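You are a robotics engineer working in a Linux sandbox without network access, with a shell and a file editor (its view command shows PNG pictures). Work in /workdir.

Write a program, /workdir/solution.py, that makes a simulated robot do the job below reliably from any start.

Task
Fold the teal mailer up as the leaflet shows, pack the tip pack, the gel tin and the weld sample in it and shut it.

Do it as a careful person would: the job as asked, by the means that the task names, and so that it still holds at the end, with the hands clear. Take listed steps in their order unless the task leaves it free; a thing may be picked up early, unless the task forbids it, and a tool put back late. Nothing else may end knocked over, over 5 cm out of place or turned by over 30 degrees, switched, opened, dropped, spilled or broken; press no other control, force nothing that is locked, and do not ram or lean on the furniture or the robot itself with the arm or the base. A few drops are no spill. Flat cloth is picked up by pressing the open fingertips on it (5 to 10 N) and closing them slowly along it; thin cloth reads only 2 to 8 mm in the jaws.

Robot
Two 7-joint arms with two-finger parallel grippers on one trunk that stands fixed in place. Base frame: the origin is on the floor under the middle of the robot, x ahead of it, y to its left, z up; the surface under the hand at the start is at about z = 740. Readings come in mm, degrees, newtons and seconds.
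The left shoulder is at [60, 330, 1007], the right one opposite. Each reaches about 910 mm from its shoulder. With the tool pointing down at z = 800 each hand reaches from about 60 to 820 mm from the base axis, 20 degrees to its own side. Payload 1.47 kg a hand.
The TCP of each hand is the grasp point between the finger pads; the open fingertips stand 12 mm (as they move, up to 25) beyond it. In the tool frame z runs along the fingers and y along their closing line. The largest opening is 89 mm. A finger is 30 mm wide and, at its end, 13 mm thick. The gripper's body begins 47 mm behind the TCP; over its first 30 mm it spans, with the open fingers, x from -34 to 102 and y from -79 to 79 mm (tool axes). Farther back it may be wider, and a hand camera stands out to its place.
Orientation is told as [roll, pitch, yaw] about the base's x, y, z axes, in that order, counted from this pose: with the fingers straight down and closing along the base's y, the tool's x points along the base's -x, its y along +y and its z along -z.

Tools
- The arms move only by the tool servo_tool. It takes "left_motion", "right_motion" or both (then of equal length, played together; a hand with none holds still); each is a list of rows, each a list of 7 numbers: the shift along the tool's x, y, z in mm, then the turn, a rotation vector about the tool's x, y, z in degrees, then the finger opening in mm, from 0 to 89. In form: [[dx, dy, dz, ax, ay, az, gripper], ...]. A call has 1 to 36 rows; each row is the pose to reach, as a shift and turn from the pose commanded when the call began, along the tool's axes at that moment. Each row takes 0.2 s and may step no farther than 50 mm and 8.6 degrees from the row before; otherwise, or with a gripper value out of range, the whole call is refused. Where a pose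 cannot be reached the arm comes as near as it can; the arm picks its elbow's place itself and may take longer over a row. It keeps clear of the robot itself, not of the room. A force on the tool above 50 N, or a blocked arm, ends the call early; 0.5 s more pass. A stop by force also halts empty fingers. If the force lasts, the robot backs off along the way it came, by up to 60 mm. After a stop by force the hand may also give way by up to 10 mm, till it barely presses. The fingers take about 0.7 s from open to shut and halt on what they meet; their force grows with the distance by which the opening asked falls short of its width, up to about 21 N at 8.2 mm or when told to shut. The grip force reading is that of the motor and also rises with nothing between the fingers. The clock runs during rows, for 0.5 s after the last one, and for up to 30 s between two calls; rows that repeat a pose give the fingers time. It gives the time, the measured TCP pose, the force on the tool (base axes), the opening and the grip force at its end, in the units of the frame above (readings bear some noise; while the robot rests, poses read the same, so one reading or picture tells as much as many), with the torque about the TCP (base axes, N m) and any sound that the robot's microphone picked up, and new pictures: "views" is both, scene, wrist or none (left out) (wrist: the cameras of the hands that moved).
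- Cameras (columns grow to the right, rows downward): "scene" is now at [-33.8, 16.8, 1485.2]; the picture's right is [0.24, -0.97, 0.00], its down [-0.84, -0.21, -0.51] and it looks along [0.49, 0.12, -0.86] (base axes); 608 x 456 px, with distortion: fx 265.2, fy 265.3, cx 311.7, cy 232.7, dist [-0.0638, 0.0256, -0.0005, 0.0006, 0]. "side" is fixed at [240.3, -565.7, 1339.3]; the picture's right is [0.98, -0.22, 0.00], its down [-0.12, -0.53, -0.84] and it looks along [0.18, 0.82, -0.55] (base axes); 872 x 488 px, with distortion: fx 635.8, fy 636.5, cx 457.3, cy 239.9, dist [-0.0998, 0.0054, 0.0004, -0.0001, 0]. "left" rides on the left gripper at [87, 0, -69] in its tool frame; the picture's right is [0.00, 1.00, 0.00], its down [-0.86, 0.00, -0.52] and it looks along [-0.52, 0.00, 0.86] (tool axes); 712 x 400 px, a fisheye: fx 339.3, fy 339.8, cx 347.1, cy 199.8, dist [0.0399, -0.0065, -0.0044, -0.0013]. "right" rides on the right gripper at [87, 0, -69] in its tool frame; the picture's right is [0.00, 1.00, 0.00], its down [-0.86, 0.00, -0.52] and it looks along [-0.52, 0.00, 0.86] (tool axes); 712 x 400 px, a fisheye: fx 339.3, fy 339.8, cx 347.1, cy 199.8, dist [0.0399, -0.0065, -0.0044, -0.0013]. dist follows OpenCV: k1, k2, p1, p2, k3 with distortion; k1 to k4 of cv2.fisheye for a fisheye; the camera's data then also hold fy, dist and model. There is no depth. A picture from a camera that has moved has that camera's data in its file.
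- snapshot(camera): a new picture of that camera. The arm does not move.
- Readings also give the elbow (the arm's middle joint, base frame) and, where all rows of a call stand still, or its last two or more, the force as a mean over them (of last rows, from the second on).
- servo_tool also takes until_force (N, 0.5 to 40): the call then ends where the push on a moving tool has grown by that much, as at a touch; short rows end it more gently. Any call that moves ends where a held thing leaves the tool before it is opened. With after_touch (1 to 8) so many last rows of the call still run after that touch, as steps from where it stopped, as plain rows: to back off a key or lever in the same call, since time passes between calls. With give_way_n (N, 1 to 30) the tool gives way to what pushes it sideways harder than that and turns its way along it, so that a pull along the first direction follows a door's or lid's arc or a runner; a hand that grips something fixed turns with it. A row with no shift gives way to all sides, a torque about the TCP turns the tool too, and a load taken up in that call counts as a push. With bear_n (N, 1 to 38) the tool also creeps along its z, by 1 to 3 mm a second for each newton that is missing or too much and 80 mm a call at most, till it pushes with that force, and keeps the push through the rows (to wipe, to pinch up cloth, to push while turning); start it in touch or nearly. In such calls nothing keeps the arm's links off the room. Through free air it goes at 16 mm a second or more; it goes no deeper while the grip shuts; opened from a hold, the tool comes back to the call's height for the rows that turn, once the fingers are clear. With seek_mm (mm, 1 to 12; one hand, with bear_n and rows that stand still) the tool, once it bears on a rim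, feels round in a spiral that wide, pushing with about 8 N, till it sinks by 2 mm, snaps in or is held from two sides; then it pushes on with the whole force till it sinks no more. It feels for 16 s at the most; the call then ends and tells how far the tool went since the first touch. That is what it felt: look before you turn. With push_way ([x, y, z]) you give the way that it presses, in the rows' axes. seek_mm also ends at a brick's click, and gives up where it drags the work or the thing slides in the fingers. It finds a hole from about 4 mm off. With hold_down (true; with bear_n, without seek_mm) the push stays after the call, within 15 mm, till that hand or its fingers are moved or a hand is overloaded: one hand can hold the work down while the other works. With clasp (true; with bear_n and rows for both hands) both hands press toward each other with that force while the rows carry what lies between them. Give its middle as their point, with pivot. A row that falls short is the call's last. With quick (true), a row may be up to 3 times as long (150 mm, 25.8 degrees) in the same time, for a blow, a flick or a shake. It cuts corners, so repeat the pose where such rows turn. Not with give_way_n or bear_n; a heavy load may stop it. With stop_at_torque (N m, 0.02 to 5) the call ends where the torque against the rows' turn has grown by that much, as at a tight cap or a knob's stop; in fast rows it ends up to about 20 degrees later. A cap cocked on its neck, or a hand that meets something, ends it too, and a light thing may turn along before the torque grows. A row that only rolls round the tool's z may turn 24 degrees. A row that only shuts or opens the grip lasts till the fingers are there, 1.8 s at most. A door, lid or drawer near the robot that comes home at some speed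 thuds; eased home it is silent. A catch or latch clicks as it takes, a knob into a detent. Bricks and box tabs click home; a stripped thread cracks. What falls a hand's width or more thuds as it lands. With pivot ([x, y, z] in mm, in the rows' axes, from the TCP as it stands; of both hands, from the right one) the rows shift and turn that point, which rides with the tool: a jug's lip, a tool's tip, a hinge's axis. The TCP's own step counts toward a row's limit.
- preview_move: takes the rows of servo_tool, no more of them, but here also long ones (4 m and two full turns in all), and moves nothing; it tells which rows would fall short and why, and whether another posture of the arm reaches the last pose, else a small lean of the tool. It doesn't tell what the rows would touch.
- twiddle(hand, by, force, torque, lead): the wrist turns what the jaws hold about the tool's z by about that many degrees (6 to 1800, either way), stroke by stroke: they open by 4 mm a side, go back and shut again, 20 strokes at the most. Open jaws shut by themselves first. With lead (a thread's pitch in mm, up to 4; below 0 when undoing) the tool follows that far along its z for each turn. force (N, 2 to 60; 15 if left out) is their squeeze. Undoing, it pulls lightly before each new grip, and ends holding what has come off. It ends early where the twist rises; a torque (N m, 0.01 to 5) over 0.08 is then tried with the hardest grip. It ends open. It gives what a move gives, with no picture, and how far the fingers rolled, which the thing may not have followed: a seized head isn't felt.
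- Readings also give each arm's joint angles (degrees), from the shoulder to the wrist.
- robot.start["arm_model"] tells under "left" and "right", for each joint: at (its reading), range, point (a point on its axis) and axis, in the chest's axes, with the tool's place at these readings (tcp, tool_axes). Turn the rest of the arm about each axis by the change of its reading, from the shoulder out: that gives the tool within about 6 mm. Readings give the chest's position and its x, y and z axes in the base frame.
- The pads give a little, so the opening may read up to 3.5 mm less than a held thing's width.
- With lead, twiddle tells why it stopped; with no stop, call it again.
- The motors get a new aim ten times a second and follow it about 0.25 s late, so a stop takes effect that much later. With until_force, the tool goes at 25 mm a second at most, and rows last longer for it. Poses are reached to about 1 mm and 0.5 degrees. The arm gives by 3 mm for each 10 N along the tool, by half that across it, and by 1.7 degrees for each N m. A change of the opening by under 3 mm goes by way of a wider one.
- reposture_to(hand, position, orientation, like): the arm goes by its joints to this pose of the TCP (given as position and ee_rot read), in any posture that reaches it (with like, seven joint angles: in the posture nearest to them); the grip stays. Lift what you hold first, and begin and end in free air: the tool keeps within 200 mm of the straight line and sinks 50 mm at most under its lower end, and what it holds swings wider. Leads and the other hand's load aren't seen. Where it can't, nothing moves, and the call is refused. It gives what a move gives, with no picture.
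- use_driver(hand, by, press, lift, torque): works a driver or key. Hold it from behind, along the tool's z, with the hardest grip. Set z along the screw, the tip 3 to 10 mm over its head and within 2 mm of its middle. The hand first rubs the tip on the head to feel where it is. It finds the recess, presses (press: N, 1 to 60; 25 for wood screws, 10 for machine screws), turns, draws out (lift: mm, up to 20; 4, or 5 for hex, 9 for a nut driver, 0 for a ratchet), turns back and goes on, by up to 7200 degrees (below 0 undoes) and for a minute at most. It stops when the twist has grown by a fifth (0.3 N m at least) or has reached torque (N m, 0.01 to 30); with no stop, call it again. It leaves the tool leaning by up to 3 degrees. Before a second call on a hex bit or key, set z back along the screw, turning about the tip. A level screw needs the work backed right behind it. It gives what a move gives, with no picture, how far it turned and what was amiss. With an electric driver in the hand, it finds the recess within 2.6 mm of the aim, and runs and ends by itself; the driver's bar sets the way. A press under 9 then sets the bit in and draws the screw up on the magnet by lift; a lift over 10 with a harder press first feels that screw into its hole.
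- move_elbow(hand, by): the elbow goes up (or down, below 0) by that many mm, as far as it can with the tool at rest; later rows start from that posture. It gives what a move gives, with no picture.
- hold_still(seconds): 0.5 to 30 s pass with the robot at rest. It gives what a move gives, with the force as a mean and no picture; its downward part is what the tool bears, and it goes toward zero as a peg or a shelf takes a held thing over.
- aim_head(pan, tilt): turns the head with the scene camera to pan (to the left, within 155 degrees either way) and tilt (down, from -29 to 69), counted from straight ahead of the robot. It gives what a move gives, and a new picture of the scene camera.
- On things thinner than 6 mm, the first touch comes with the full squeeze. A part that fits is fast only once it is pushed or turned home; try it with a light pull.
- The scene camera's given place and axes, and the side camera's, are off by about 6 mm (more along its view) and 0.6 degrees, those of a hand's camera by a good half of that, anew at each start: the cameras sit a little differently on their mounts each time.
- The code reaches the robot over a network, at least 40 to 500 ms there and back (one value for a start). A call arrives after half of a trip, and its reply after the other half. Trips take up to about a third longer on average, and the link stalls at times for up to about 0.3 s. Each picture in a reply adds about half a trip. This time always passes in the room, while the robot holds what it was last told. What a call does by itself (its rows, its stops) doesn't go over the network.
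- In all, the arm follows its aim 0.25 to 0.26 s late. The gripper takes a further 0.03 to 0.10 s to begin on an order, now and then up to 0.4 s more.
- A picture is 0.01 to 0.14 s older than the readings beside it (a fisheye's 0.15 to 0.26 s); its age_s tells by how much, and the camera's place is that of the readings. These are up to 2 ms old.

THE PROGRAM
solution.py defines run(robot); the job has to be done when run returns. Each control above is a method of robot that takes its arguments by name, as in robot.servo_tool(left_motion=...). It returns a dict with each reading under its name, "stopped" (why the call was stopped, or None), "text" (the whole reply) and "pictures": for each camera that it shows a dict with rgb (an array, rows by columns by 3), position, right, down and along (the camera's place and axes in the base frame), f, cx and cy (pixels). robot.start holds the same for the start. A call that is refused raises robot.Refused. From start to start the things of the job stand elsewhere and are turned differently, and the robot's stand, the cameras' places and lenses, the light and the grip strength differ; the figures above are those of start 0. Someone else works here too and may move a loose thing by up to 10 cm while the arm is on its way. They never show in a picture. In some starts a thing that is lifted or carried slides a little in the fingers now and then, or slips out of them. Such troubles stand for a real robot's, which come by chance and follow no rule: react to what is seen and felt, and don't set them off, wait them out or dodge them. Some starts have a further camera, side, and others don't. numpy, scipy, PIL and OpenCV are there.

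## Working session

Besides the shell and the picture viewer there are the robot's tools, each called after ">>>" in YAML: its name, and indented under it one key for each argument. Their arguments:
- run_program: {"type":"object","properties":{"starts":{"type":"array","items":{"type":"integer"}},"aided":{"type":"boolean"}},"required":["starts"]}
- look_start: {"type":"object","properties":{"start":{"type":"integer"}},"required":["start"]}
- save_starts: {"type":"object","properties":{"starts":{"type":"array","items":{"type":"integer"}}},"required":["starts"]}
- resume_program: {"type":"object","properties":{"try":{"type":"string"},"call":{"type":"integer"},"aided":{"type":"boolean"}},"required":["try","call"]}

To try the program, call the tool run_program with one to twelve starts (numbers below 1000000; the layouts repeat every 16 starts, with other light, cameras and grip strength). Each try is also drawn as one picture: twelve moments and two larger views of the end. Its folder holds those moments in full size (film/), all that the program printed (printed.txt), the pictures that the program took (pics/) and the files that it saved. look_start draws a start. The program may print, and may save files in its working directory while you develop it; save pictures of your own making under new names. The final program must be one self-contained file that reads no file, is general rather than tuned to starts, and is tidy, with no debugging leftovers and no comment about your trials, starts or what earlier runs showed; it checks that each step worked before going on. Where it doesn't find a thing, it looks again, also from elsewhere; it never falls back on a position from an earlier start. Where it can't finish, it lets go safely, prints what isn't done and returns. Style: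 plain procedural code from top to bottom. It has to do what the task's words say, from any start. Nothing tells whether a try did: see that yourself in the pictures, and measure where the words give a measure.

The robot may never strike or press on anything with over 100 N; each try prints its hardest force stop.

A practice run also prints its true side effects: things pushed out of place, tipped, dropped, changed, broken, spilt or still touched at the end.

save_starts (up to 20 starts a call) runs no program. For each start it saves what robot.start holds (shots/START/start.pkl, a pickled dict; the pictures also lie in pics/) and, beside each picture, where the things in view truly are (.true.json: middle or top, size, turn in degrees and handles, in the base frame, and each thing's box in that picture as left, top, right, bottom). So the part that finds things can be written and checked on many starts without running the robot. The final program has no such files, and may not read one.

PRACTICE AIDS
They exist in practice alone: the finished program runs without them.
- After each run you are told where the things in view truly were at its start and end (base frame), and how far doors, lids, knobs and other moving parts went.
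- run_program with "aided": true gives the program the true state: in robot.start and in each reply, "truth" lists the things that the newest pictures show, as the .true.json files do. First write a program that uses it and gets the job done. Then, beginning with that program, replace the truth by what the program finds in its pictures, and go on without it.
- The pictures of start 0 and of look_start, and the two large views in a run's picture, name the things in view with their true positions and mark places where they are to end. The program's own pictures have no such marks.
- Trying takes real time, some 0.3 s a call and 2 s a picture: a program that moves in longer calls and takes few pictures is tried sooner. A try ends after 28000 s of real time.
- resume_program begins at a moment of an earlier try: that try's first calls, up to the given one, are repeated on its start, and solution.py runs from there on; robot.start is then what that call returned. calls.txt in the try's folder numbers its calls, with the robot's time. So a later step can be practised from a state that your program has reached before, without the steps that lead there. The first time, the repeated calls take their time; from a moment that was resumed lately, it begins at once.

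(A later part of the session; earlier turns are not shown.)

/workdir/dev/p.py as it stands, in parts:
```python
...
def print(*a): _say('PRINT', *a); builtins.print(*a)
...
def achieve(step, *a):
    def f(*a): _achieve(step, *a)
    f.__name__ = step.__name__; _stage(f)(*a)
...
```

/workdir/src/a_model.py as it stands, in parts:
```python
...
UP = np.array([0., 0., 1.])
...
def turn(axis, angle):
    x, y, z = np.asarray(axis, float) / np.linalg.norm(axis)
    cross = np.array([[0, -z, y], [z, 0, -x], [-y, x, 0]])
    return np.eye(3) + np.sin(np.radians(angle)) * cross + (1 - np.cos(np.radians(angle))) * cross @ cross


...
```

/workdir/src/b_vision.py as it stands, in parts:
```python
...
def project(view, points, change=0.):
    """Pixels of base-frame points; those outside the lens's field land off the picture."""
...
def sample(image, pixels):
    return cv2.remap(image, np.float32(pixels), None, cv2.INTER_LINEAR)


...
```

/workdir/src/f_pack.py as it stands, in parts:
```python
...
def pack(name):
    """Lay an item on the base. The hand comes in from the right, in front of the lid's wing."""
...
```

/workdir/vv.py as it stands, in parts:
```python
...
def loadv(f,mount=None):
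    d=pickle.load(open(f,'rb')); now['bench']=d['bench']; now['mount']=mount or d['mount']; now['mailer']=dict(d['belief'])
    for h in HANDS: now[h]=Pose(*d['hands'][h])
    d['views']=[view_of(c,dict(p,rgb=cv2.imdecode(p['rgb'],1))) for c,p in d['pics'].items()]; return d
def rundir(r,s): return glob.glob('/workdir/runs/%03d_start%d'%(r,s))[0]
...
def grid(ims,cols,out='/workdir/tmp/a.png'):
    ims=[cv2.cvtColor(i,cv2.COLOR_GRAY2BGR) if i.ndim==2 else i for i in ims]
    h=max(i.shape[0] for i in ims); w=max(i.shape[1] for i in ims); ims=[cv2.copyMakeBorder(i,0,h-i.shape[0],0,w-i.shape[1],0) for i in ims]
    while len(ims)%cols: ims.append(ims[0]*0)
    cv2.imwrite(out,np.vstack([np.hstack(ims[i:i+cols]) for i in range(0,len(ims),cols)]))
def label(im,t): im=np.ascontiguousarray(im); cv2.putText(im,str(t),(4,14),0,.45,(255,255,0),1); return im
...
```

```bash
cd /workdir; cat vv.py ev.py rep.py show.py; ls runs | tail -30; du -sh runs; df -h . | tail -1
```

```text
import pickle,glob,time,sys,os
exec(''.join(open(f).read() for f in sorted(glob.glob('/workdir/src/*.py'))))
np.set_printoptions(precision=1,suppress=True,linewidth=200)
def loadv(f,mount=None):
    d=pickle.load(open(f,'rb')); now['bench']=d['bench']; now['mount']=mount or d['mount']; now['mailer']=dict(d['belief'])
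    for h in HANDS: now[h]=Pose(*d['hands'][h])
    d['views']=[view_of(c,dict(p,rgb=cv2.imdecode(p['rgb'],1))) for c,p in d['pics'].items()]; return d
def rundir(r,s): return glob.glob('/workdir/runs/%03d_start%d'%(r,s))[0]
def cp(r,s,name): return pickle.load(open(rundir(r,s)+'/cp_%s.pkl'%name,'rb'))
def draw(view,state,k=1.):
    im=cv2.resize(view['rgb'][:,:,::-1],None,fx=k,fy=k,interpolation=cv2.INTER_CUBIC); fr=panel_frames(state); pl,px,_=seen_edges(view,folded_edges(fr)); vis=in_sight(view,fr,pl); hit=np.zeros(len(px)); hit[nearest_edges(view,fr,3)[0]]=1; px=px[vis]; hit=hit[vis]
    for p,h in zip(px,hit):
        if abs(p).max()<900: cv2.circle(im,tuple(int(x) for x in (p+.5)*k),1,(0,255,255) if h>.3 else (255,0,255),-1)
    return im
def grid(ims,cols,out='/workdir/tmp/a.png'):
    ims=[cv2.cvtColor(i,cv2.COLOR_GRAY2BGR) if i.ndim==2 else i for i in ims]
    h=max(i.shape[0] for i in ims); w=max(i.shape[1] for i in ims); ims=[cv2.copyMakeBorder(i,0,h-i.shape[0],0,w-i.shape[1],0) for i in ims]
    while len(ims)%cols: ims.append(ims[0]*0)
    cv2.imwrite(out,np.vstack([np.hstack(ims[i:i+cols]) for i in range(0,len(ims),cols)]))
def label(im,t): im=np.ascontiguousarray(im); cv2.putText(im,str(t),(4,14),0,.45,(255,255,0),1); return im
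def mapim(a): return np.ascontiguousarray(np.swapaxes(a,0,1)[::-1,::-1])
# ev.py OUT PATTERN run:start ... : test look() on saved pictures
import os; os.environ['OMP_NUM_THREADS']=os.environ['OPENBLAS_NUM_THREADS']='1'
from vv import *
cv2.setNumThreads(1)
import vv,multiprocessing as mp
exec(os.environ.get('SET',''),vv.__dict__)
def one(f):
    d=loadv(f); t0=time.time(); vv.take_views=lambda *c:[v for v in d['views'] if v['camera'] in c]; folds=d['args']; bad=''
    for k,v in (('front',-16),('back',-7)):
        for h in HANDS:
            if now['mailer'][k+' wall']>75 and now['mailer'][f'{h} {k} ear']==0: now['mailer'][f'{h} {k} ear']=v
    exec(os.environ.get('PRE',''))
    try: look(*folds)
    except Failed as e: bad=str(e)
    m=now['mailer']; t=d['true']; e=turn(UP,t['yaw']).T@[m['x']-t['x'],m['y']-t['y'],0]
    return dict(f=f,pose=np.array([e[0],e[1],wrap(m['yaw']-t['yaw'])]),folds={k:m[k]-t[k] for k in folds},all={k:m[k]-t[k] for k in PANELS},ev=mismatch(d['views'],m),evt=mismatch(d['views'],t),dt=time.time()-t0,bad=bad,m=m,t=t)
if __name__=='__main__':
    fs=[]
    for a in sys.argv[3:]:
        for d in sorted(glob.glob('/workdir/runs/%s'%a.replace(':','_start'))): fs+=[f for f in sorted(glob.glob(d+'/v*look-*.pkl')) if re.search(sys.argv[2],f)]
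    R=mp.Pool(2).map(one,fs,4); pickle.dump(R,open('tmp/%s.pkl'%sys.argv[1],'wb'))
import pickle,sys,numpy as np,collections,re
np.set_printoptions(precision=1,suppress=True,linewidth=200)
sh=lambda k:k.replace('left ','L').replace('right ','R').replace(' wall','').replace('front','fr').replace('back','bk').replace(' ','')
R=pickle.load(open('tmp/%s.pkl'%sys.argv[1],'rb')); G=collections.OrderedDict(); cnt={}; last=None
for r in R:
    run,name=r['f'].split('/')[-2:]; st=name[11:-4]; k=(run,st); cnt[k]=cnt.get(k,-1)+1; r['id']=run[1:3]+':'+run[9:]+':'+name[1:5]
    G.setdefault((st,tuple(sh(k) for k in r['folds'])),[]).append(r)
print('n',len(R),'mean time %.1f'%np.mean([r['dt'] for r in R]))
if 'q' not in sys.argv[2:]:
  for k,rs in G.items():
    P=np.array([r['pose'] for r in rs]); F=np.array([list(r['folds'].values()) for r in rs]); H=np.array([r['ev'] for r in rs])
    print(k[0][:10],len(rs),'med',np.median(P,0),'max',abs(P).max(0),*('%s %.0f/%.0f'%(n,np.median(F[:,i]),abs(F[:,i]).max()) for i,n in enumerate(k[1])),'mis %.3f'%H.max())
out=[r for r in R if np.hypot(*r['pose'][:2])>3.5 or abs(r['pose'][2])>2 or any(abs(v)>7 for k,v in r['folds'].items() if 'top' not in k and 'inner' not in k) or r['bad']]
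print('outliers',len(out))
for r in out[:int(([a for a in sys.argv[2:] if a.isdigit()] or [0])[0])]: print(r['id'],r['f'].split('look-')[1][:8],r['pose'],{sh(k):(round(r['t'][k]),round(v)) for k,v in r['all'].items() if abs(v)>7},'%.3f %.3f'%(r['ev'],r['evt']),r['bad'])
from vv import *
R=pickle.load(open('tmp/%s.pkl'%sys.argv[1],'rb')); ims=[]
for a in sys.argv[2:]:
    run,s,t,c=a.split(':'); r=[r for r in R if '%03d_start%s/v%s'%(int(run),s,t) in r['f']][0]; d=loadv(r['f'])
    for v in d['views']:
        if v['camera'][0] in c: ims+=[label(draw(v,r['t']),a+' true'),label(draw(v,r['m']),'fit')]
grid(ims,2)
055_start37
055_start38
055_start39
056_start32
056_start34
056_start35
057_start34
058_start34
059_start34
060_start34
061_start32
061_start34
061_start35
062_start48
062_start49
062_start50
062_start52
062_start54
062_start55
062_start56
062_start58
063_start48
064_start64
064_start66
064_start68
064_start72
064_start73
064_start75
064_start77
064_start79
1.9G	runs
/dev/vda        252G  3.3G   78G   5% /
```

```bash
cd /workdir; ls runs/064_start66/*.pkl | xargs -n1 basename | tr '\n' ' '; cat lay.py; cat > t1.py <<'E'
from vv import *
ims=[]
for s in (64,66,72,75):
    fs=sorted(glob.glob(rundir(64,s)+'/v*pick-pack.pkl'))
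    d=loadv(fs[0]); ims+=[label(v['rgb'][:,:,::-1],'%d %s'%(s,v['camera'])) for v in d['views']]
    d=loadv(fs[1]); ims+=[label(v['rgb'][:,:,::-1],'%d %s'%(s,v['camera'])) for v in d['views']]
grid(ims,3)
print({k:v for k,v in d['truth'].items() if 'mailer' not in k})
E
python3 t1.py
```

```text
cp_fold_back.pkl cp_fold_ears_left.pkl cp_fold_ears_right.pkl cp_fold_front.pkl cp_fold_side_left.pkl cp_fold_side_right.pkl cp_fold_wing_left.pkl cp_fold_wing_right.pkl cp_pack_geltin.pkl cp_pack_tippack.pkl cp_pack_weldsample.pkl cp_place_blank.pkl cp_raise_front.pkl cp_shut_lid.pkl cp_square_walls.pkl cp_survey.pkl v0017_park-achieve.pkl v0019_survey-achieve.pkl v0052_survey-achieve.pkl v0057_survey-achieve.pkl v0063_survey-achieve.pkl v0077_survey-achieve.pkl v0084_survey-achieve.pkl v0090_survey-achieve.pkl v0108_park-achieve.pkl v0109_choose_work_place-choose_work_place.pkl v0122_look-place_blank.pkl v0156_look-place_blank.pkl v0179_look-place_blank.pkl v0193_park-achieve.pkl v0209_look-raise_front.pkl v0257_look-raise_front.pkl v0273_park-achieve.pkl v0289_look-fold_front.pkl v0296_look-fold_front.pkl v0319_look-fold_front.pkl v0335_park-achieve.pkl v0348_look-fold_back.pkl v0356_look-fold_back.pkl v0387_look-fold_back.pkl v0401_park-achieve.pkl v0414_look-fold_ears.pkl v0441_look-fold_ears.pkl v0466_look-fold_ears.pkl v0483_park-achieve.pkl v0499_look-fold_ears.pkl v0524_look-fold_ears.pkl v0551_look-fold_ears.pkl v0567_park-achieve.pkl v0579_look-square_walls.pkl v0607_look-square_walls.pkl v0619_park-achieve.pkl v0632_look-fold_side.pkl v0642_look-fold_side.pkl v0681_look-fold_side.pkl v0716_look-fold_side.pkl v0730_park-achieve.pkl v0745_look-fold_side.pkl v0754_look-fold_side.pkl v0794_look-fold_side.pkl v0830_look-fold_side.pkl v0846_park-achieve.pkl v0848_pick-pack.pkl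 v0855_pick-pack.pkl v0868_look-pack.pkl v0872_look-pack.pkl v0881_look-pack.pkl v0893_park-achieve.pkl v0894_pick-pack.pkl v0903_pick-pack.pkl v0914_look-pack.pkl v0917_look-pack.pkl v0926_look-pack.pkl v0939_park-achieve.pkl v0941_pick-pack.pkl v0949_pick-pack.pkl v0959_look-pack.pkl v0963_look-pack.pkl v0973_look-pack.pkl v0987_park-achieve.pkl v1000_look-fold_wing.pkl v1008_look-fold_wing.pkl v1024_look-fold_wing.pkl v1037_park-achieve.pkl v1052_look-fold_wing.pkl v1061_look-fold_wing.pkl v1076_look-fold_wing.pkl v1092_park-achieve.pkl v1107_look-shut_lid.pkl v1110_look-shut_lid.pkl v1138_look-shut_lid.pkl v1158_look-shut_lid.pkl v1173_park.pkl import json,glob,numpy as np,cv2,tools
def truth(s):
    T={}
    for f in glob.glob(f'shots/{s}/pics/*.true.json'):
        t=json.load(open(f)); L=t if isinstance(t,list) else t.get('things',t)
        for x in L: T[x['name']]=x
    return T
HALF=[(0,-109.5),(112,-107),(138,-92),(138,-55),(151,-52),(215,-45.5),(215,45.5),(151,52),(138,55),(138,92),(112,107),(90,109),(110,130),(123,160),(123,188),(83,202),(78,250),(60,260),(0,260)]
OUT=np.array(HALF+[(-u,v) for u,v in HALF[::-1]])
if __name__=='__main__':
  ims=[]
  for s in range(16):
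    T=truth(s); c=tools.load(f'shots/{s}/pics/000_scene.png'); k=.36
    im=tools.ortho(c,(0,0),-90,(-750,400),(100,900),740,k)
    P=lambda x,y:(int((750-y)*k),int((900-x)*k))
    m=T['teal mailer']; a=np.radians(m['yaw']); Rm=np.array([[np.cos(a),-np.sin(a)],[np.sin(a),np.cos(a)]])
    cv2.polylines(im,[np.array([P(*(Rm@q+m['centre'][:2])) for q in OUT])],True,(0,255,255),1)
    for n in ('tip pack','gel tin','weld sample'):
        if n in T: cv2.circle(im,P(*T[n]['centre'][:2]),10,(0,0,255),1)
    cv2.putText(im,f"{s} {m['centre'][:2]} {m['yaw']}",(3,14),0,.45,(255,255,255),1); ims.append(im)
  cv2.imwrite('tmp/a.png',np.vstack([np.hstack(ims[i:i+4]) for i in range(0,16,4)]))
{'tip pack': {'name': 'tip pack', 'centre': [251.0, -191.0, 748.0], 'size': [70.0, 40.0, 17.0], 'yaw': -174.0, 'tilt': 0, 'foot_top_z': [740.0, 757.0]}, 'gel tin': {'name': 'gel tin', 'centre': [353.0, -122.0, 749.0], 'size': [47.0, 47.0, 18.0], 'yaw': 15.0, 'tilt': 0, 'foot_top_z': [740.0, 758.0]}, 'weld sample': {'name': 'weld sample', 'centre': [273.0, -77.0, 749.0], 'size': [60.0, 36.0, 19.0], 'yaw': -141.0, 'tilt': 0, 'foot_top_z': [740.0, 759.0]}, 'practice torch': {'name': 'practice torch', 'centre': [366.0, 620.0, 801.0], 'size': [30.0, 261.0, 89.0], 'yaw': -90.0, 'tilt': 0, 'foot_top_z': [757.0, 846.0], 'handles': [[326.0, 620.0, 828.0]]}, 'leaflet': {'name': 'leaflet', 'centre': [739.0, 79.0, 873.0], 'size': [420.0, 193.0, 265.0], 'yaw': -93.0, 'tilt': 0, 'foot_top_z': [740.0, 1005.0]}}
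```

View /workdir/tmp/a.png

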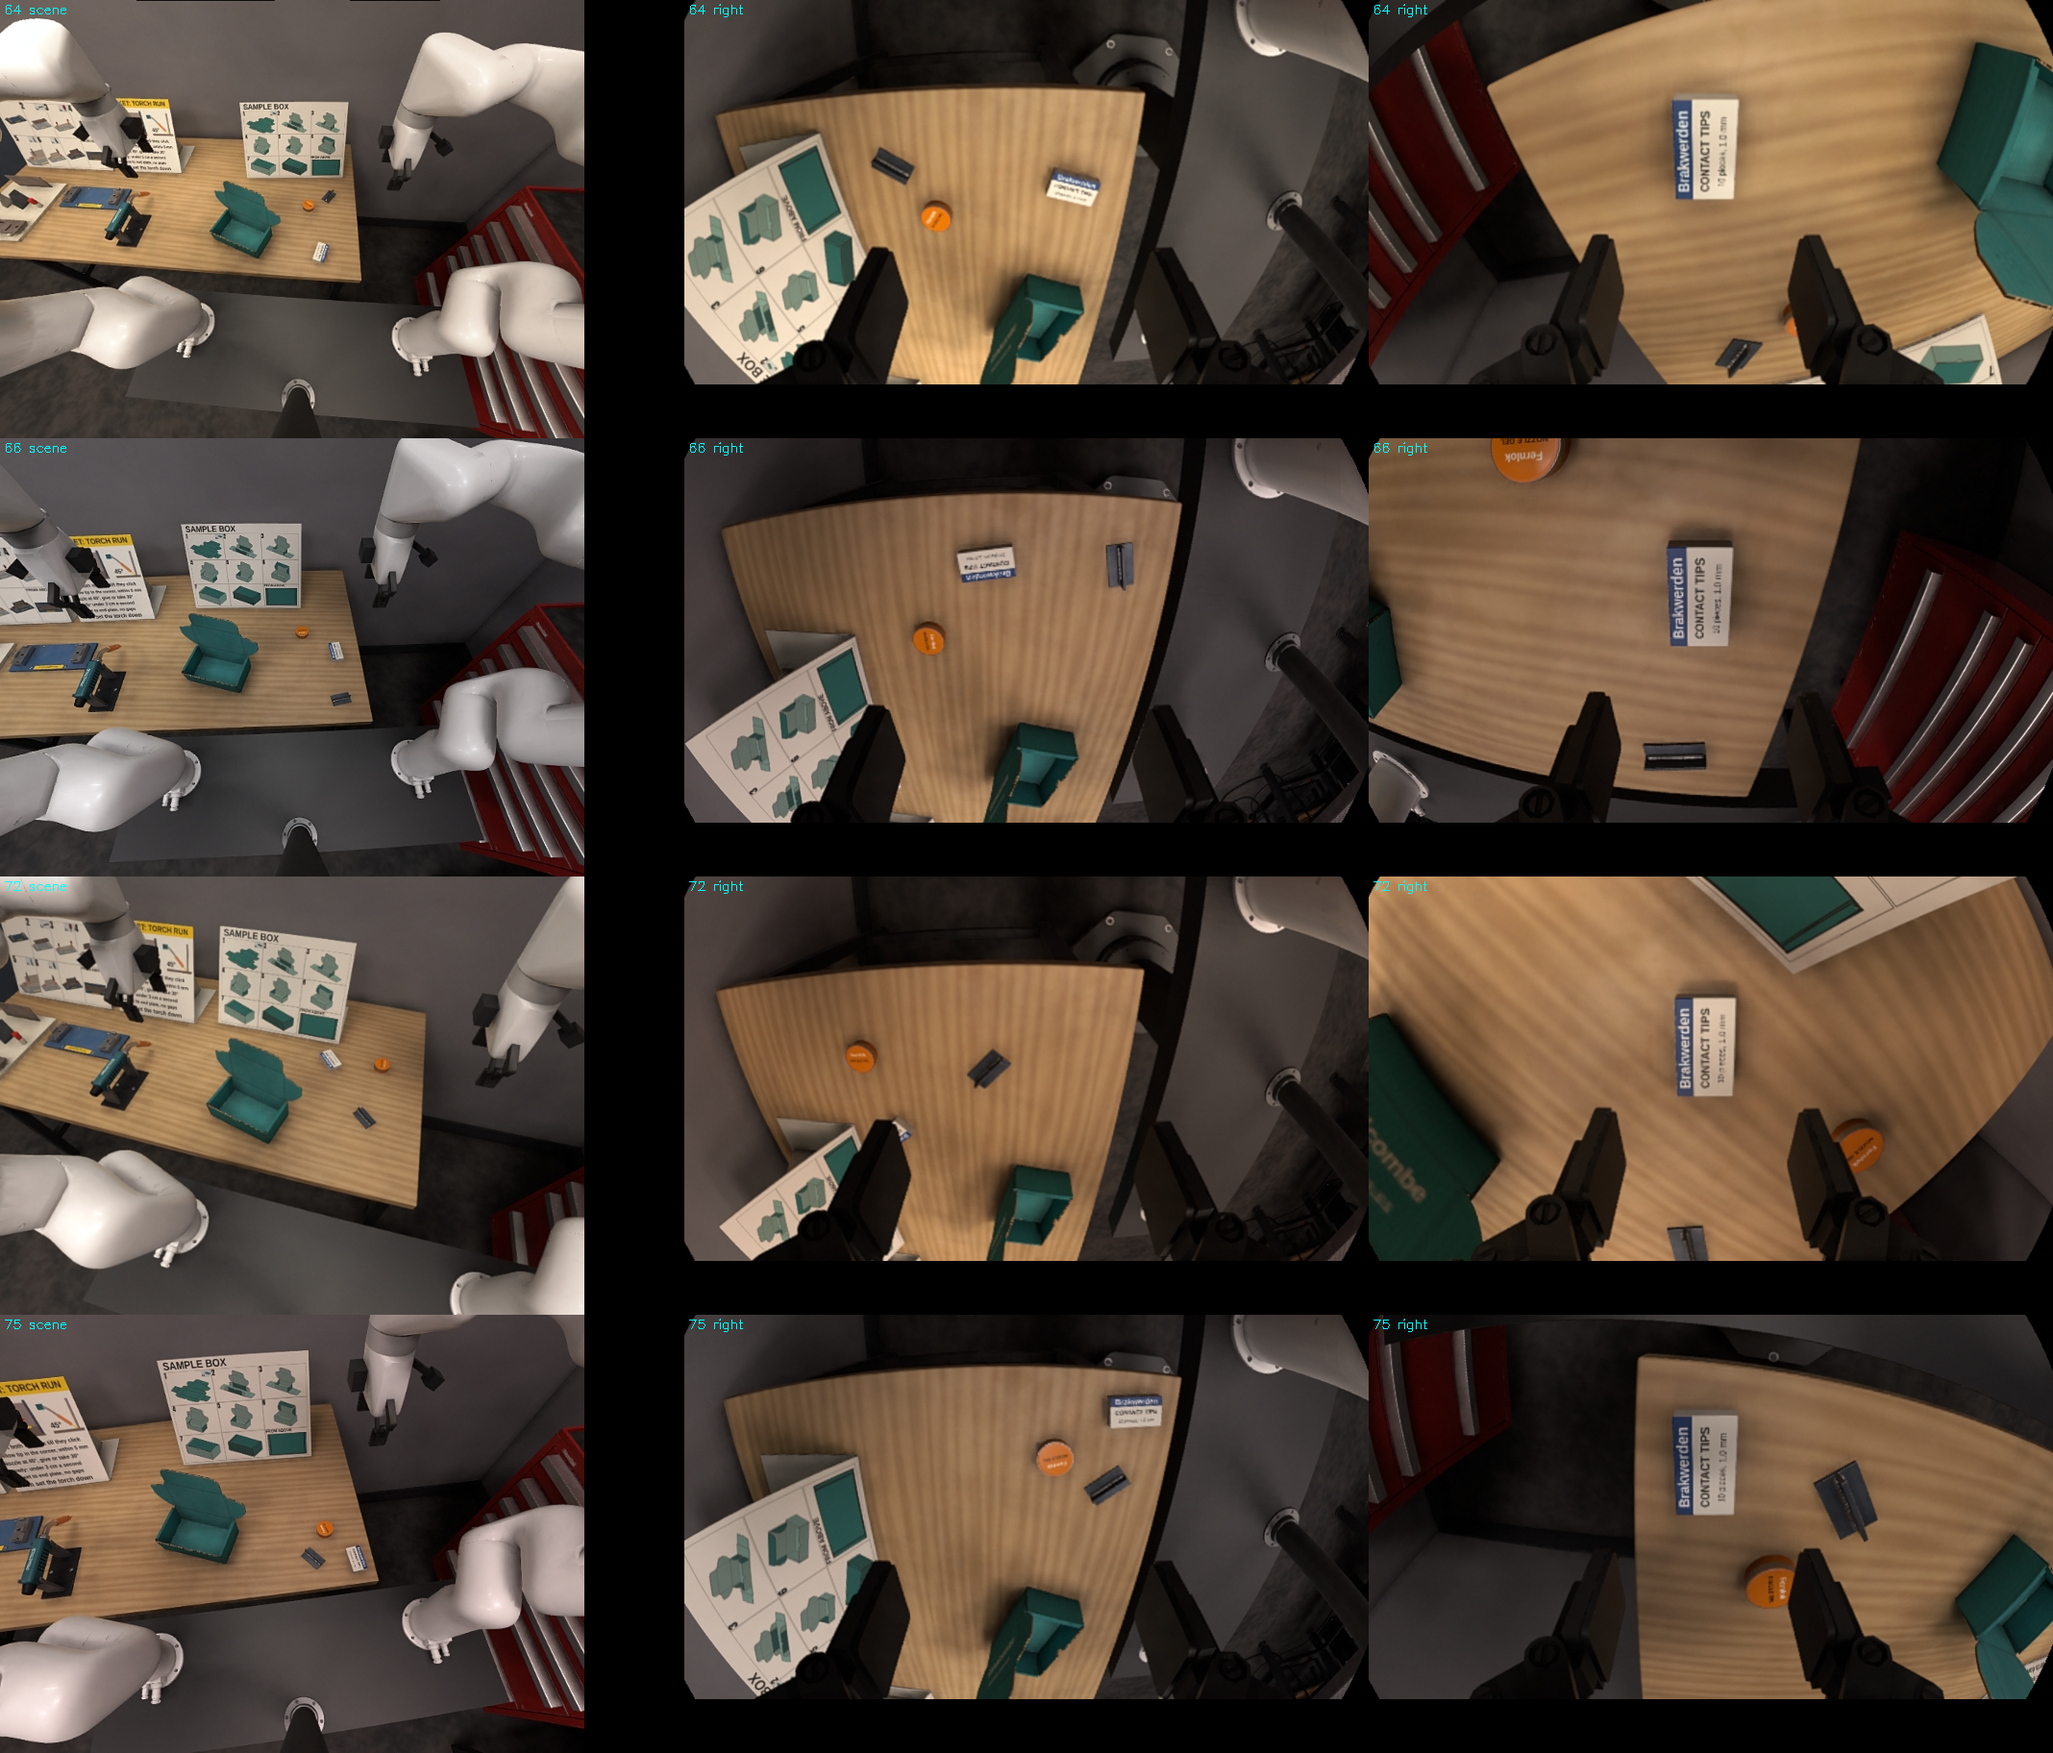

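```bash
cd /workdir; cat > t1.py <<'E'
from vv import *
out={}
ims=[]
for d0 in sorted(glob.glob('/workdir/runs/06[124]_start*')):
    fs=sorted(glob.glob(d0+'/v*park-achieve.pkl'))[1:2]+sorted(glob.glob(d0+'/v*pick-pack.pkl'))
    for f in fs:
        d=loadv(f)
        for v in d['views']:
            if v['camera']=='left': continue
            rgb=v['smooth']+6; red=rgb[...,0]
            col=np.log(rgb[...,[0,2]]/rgb[...,[1]]); m=(v['teal']<-.5)&(red>np.percentile(red,60)); wood=np.median(col[m],0); wl=np.median(rgb[...,1][m])
            warm=col@wood/(wood@wood); shade=rgb[...,1]/wl
            for n,h,L,W in (('tip pack',17,70,40),('gel tin',18,33,33),('weld sample',4,60,36)):
                t=d['truth'].get(n)
                if not t or t['centre'][2]>750: continue
                P=np.array([(a,b,0) for a in np.linspace(-.4,.4,9)*L for b in np.linspace(-.4,.4,9)*W])@turn(UP,t['yaw']).T+[*t['centre'][:2],740+h]
                px=project(v,P)[None]
                if px.min()<0 or px[...,1].max()>v['teal'].shape[0] or px[...,0].max()>v['teal'].shape[1]: continue
                out.setdefault((n,v['camera']),[]).append(np.r_[np.percentile(sample(warm,px),[20,50,80]),np.percentile(sample(shade,px),[20,50,80])])
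            if 'park' in f and v['camera']=='scene': out.setdefault(('wood',''),[]).append(np.r_[np.percentile(warm[m],[2,20,98]),np.percentile(shade[m],[2,50,98])]); print(d0[-2:],np.round(wood*100),wl,end='; ')
np.set_printoptions(precision=2)
print()
for k,a in out.items(): print(k,len(a)); print(np.percentile(a,[0,10,50,90,100],axis=0))
E
python3 t1.py; cat > t2.py <<'E'
from vv import *
ims=[]
for s in (64,66,72,75):
    fs=sorted(glob.glob(rundir(64,s)+'/v*look-pack.pkl'))
    for i in (2,5,8):
        d=loadv(fs[i]); ims+=[label(cv2.resize(v['rgb'][:,:,::-1],None,fx=.7,fy=.7),'%d %s'%(s,v['camera'])) for v in d['views'] if v['camera']=='right']
    ims+=[cv2.resize(d['views'][0]['rgb'][:,:,::-1],None,fx=.7,fy=.7)]
grid(ims,4)
E
python3 t2.py
```

```text
32 [ 20. -35.] 129.01523; 34 [ 23. -31.] 117.93677; 35 [ 23. -27.] 115.15184; 48 [ 27. -38.] 127.84615; 49 [ 24. -31.] 119.86937; 50 [ 23. -28.] 137.17172; 52 [ 30. -36.] 148.42473; 54 [ 22. -32.] 120.11652; 55 [ 23. -32.] 122.79252; 56 [ 19. -29.] 129.11629; 58 [ 24. -32.] 120.73343; 64 [ 10. -12.] 148.37225; 66 [ 20. -30.] 125.02887; 68 [ 22. -32.] 141.53793; 72 [ 23. -36.] 134.94304; 73 [ 26. -37.] 115.42437; 75 [ 28. -33.] 117.47145; 77 [ 17. -21.] 120.97981; 79 [ 32. -35.] 116.30885; 
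('tip pack', 'scene') 26
[[-0.4   0.07  0.14  0.91  1.19  1.32]
 [-0.36  0.13  0.18  0.95  1.26  1.39]
 [-0.14  0.23  0.3   1.06  1.34  1.44]
 [-0.01  0.34  0.38  1.14  1.4   1.53]
 [ 0.    0.56  0.86  1.18  1.43  1.54]]
('gel tin', 'scene') 33
[[2.07 2.65 3.28 0.6  0.63 0.72]
 [2.1  2.69 3.38 0.69 0.76 0.82]
 [2.38 3.03 3.88 0.78 0.83 0.93]
 [2.69 3.46 4.21 0.85 0.91 1.03]
 [6.73 7.87 9.85 0.86 0.92 1.07]]
('weld sample', 'scene') 39
[[-0.27 -0.19 -0.05  0.31  0.36  0.4 ]
 [-0.22 -0.13  0.02  0.37  0.4   0.47]
 [-0.03  0.04  0.2   0.45  0.49  0.54]
 [ 0.14  0.24  0.5   0.56  0.61  0.66]
 [ 0.34  0.73  1.51  0.57  0.63  0.68]]
('wood', '') 19
[[0.15 0.24 1.11 0.64 1.   1.14]
 [0.29 0.83 1.12 0.64 1.   1.17]
 [0.45 0.94 1.21 0.69 1.   1.2 ]
 [0.69 0.95 1.59 0.71 1.   1.29]
 [0.7  0.96 3.16 0.74 1.   1.49]]
('tip pack', 'right') 33
[[-0.68  0.11  0.12  0.1   0.19  0.63]
 [-0.5   0.12  0.16  0.66  1.31  1.47]
 [-0.29  0.25  0.26  1.07  1.41  1.61]
 [ 0.01  0.37  0.38  1.19  1.5   1.68]
 [ 0.32  0.49  0.6   1.23  1.54  1.71]]
('gel tin', 'right') 42
[[0.75 0.92 0.99 0.18 0.19 0.2 ]
 [1.73 1.98 2.2  0.72 0.78 0.84]
 [2.45 3.8  4.21 0.81 0.88 0.99]
 [3.22 4.53 5.23 0.95 1.01 1.09]
 [3.75 5.13 5.85 1.11 1.22 1.38]]
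('weld sample', 'right') 53
[[-0.39 -0.32 -0.16  0.17  0.3   0.38]
 [-0.23 -0.18 -0.06  0.27  0.37  0.42]
 [-0.1  -0.04  0.13  0.37  0.44  0.57]
 [ 0.03  0.12  0.25  0.59  0.71  0.77]
 [ 0.12  0.24  0.33  0.81  0.88  1.07]]
```

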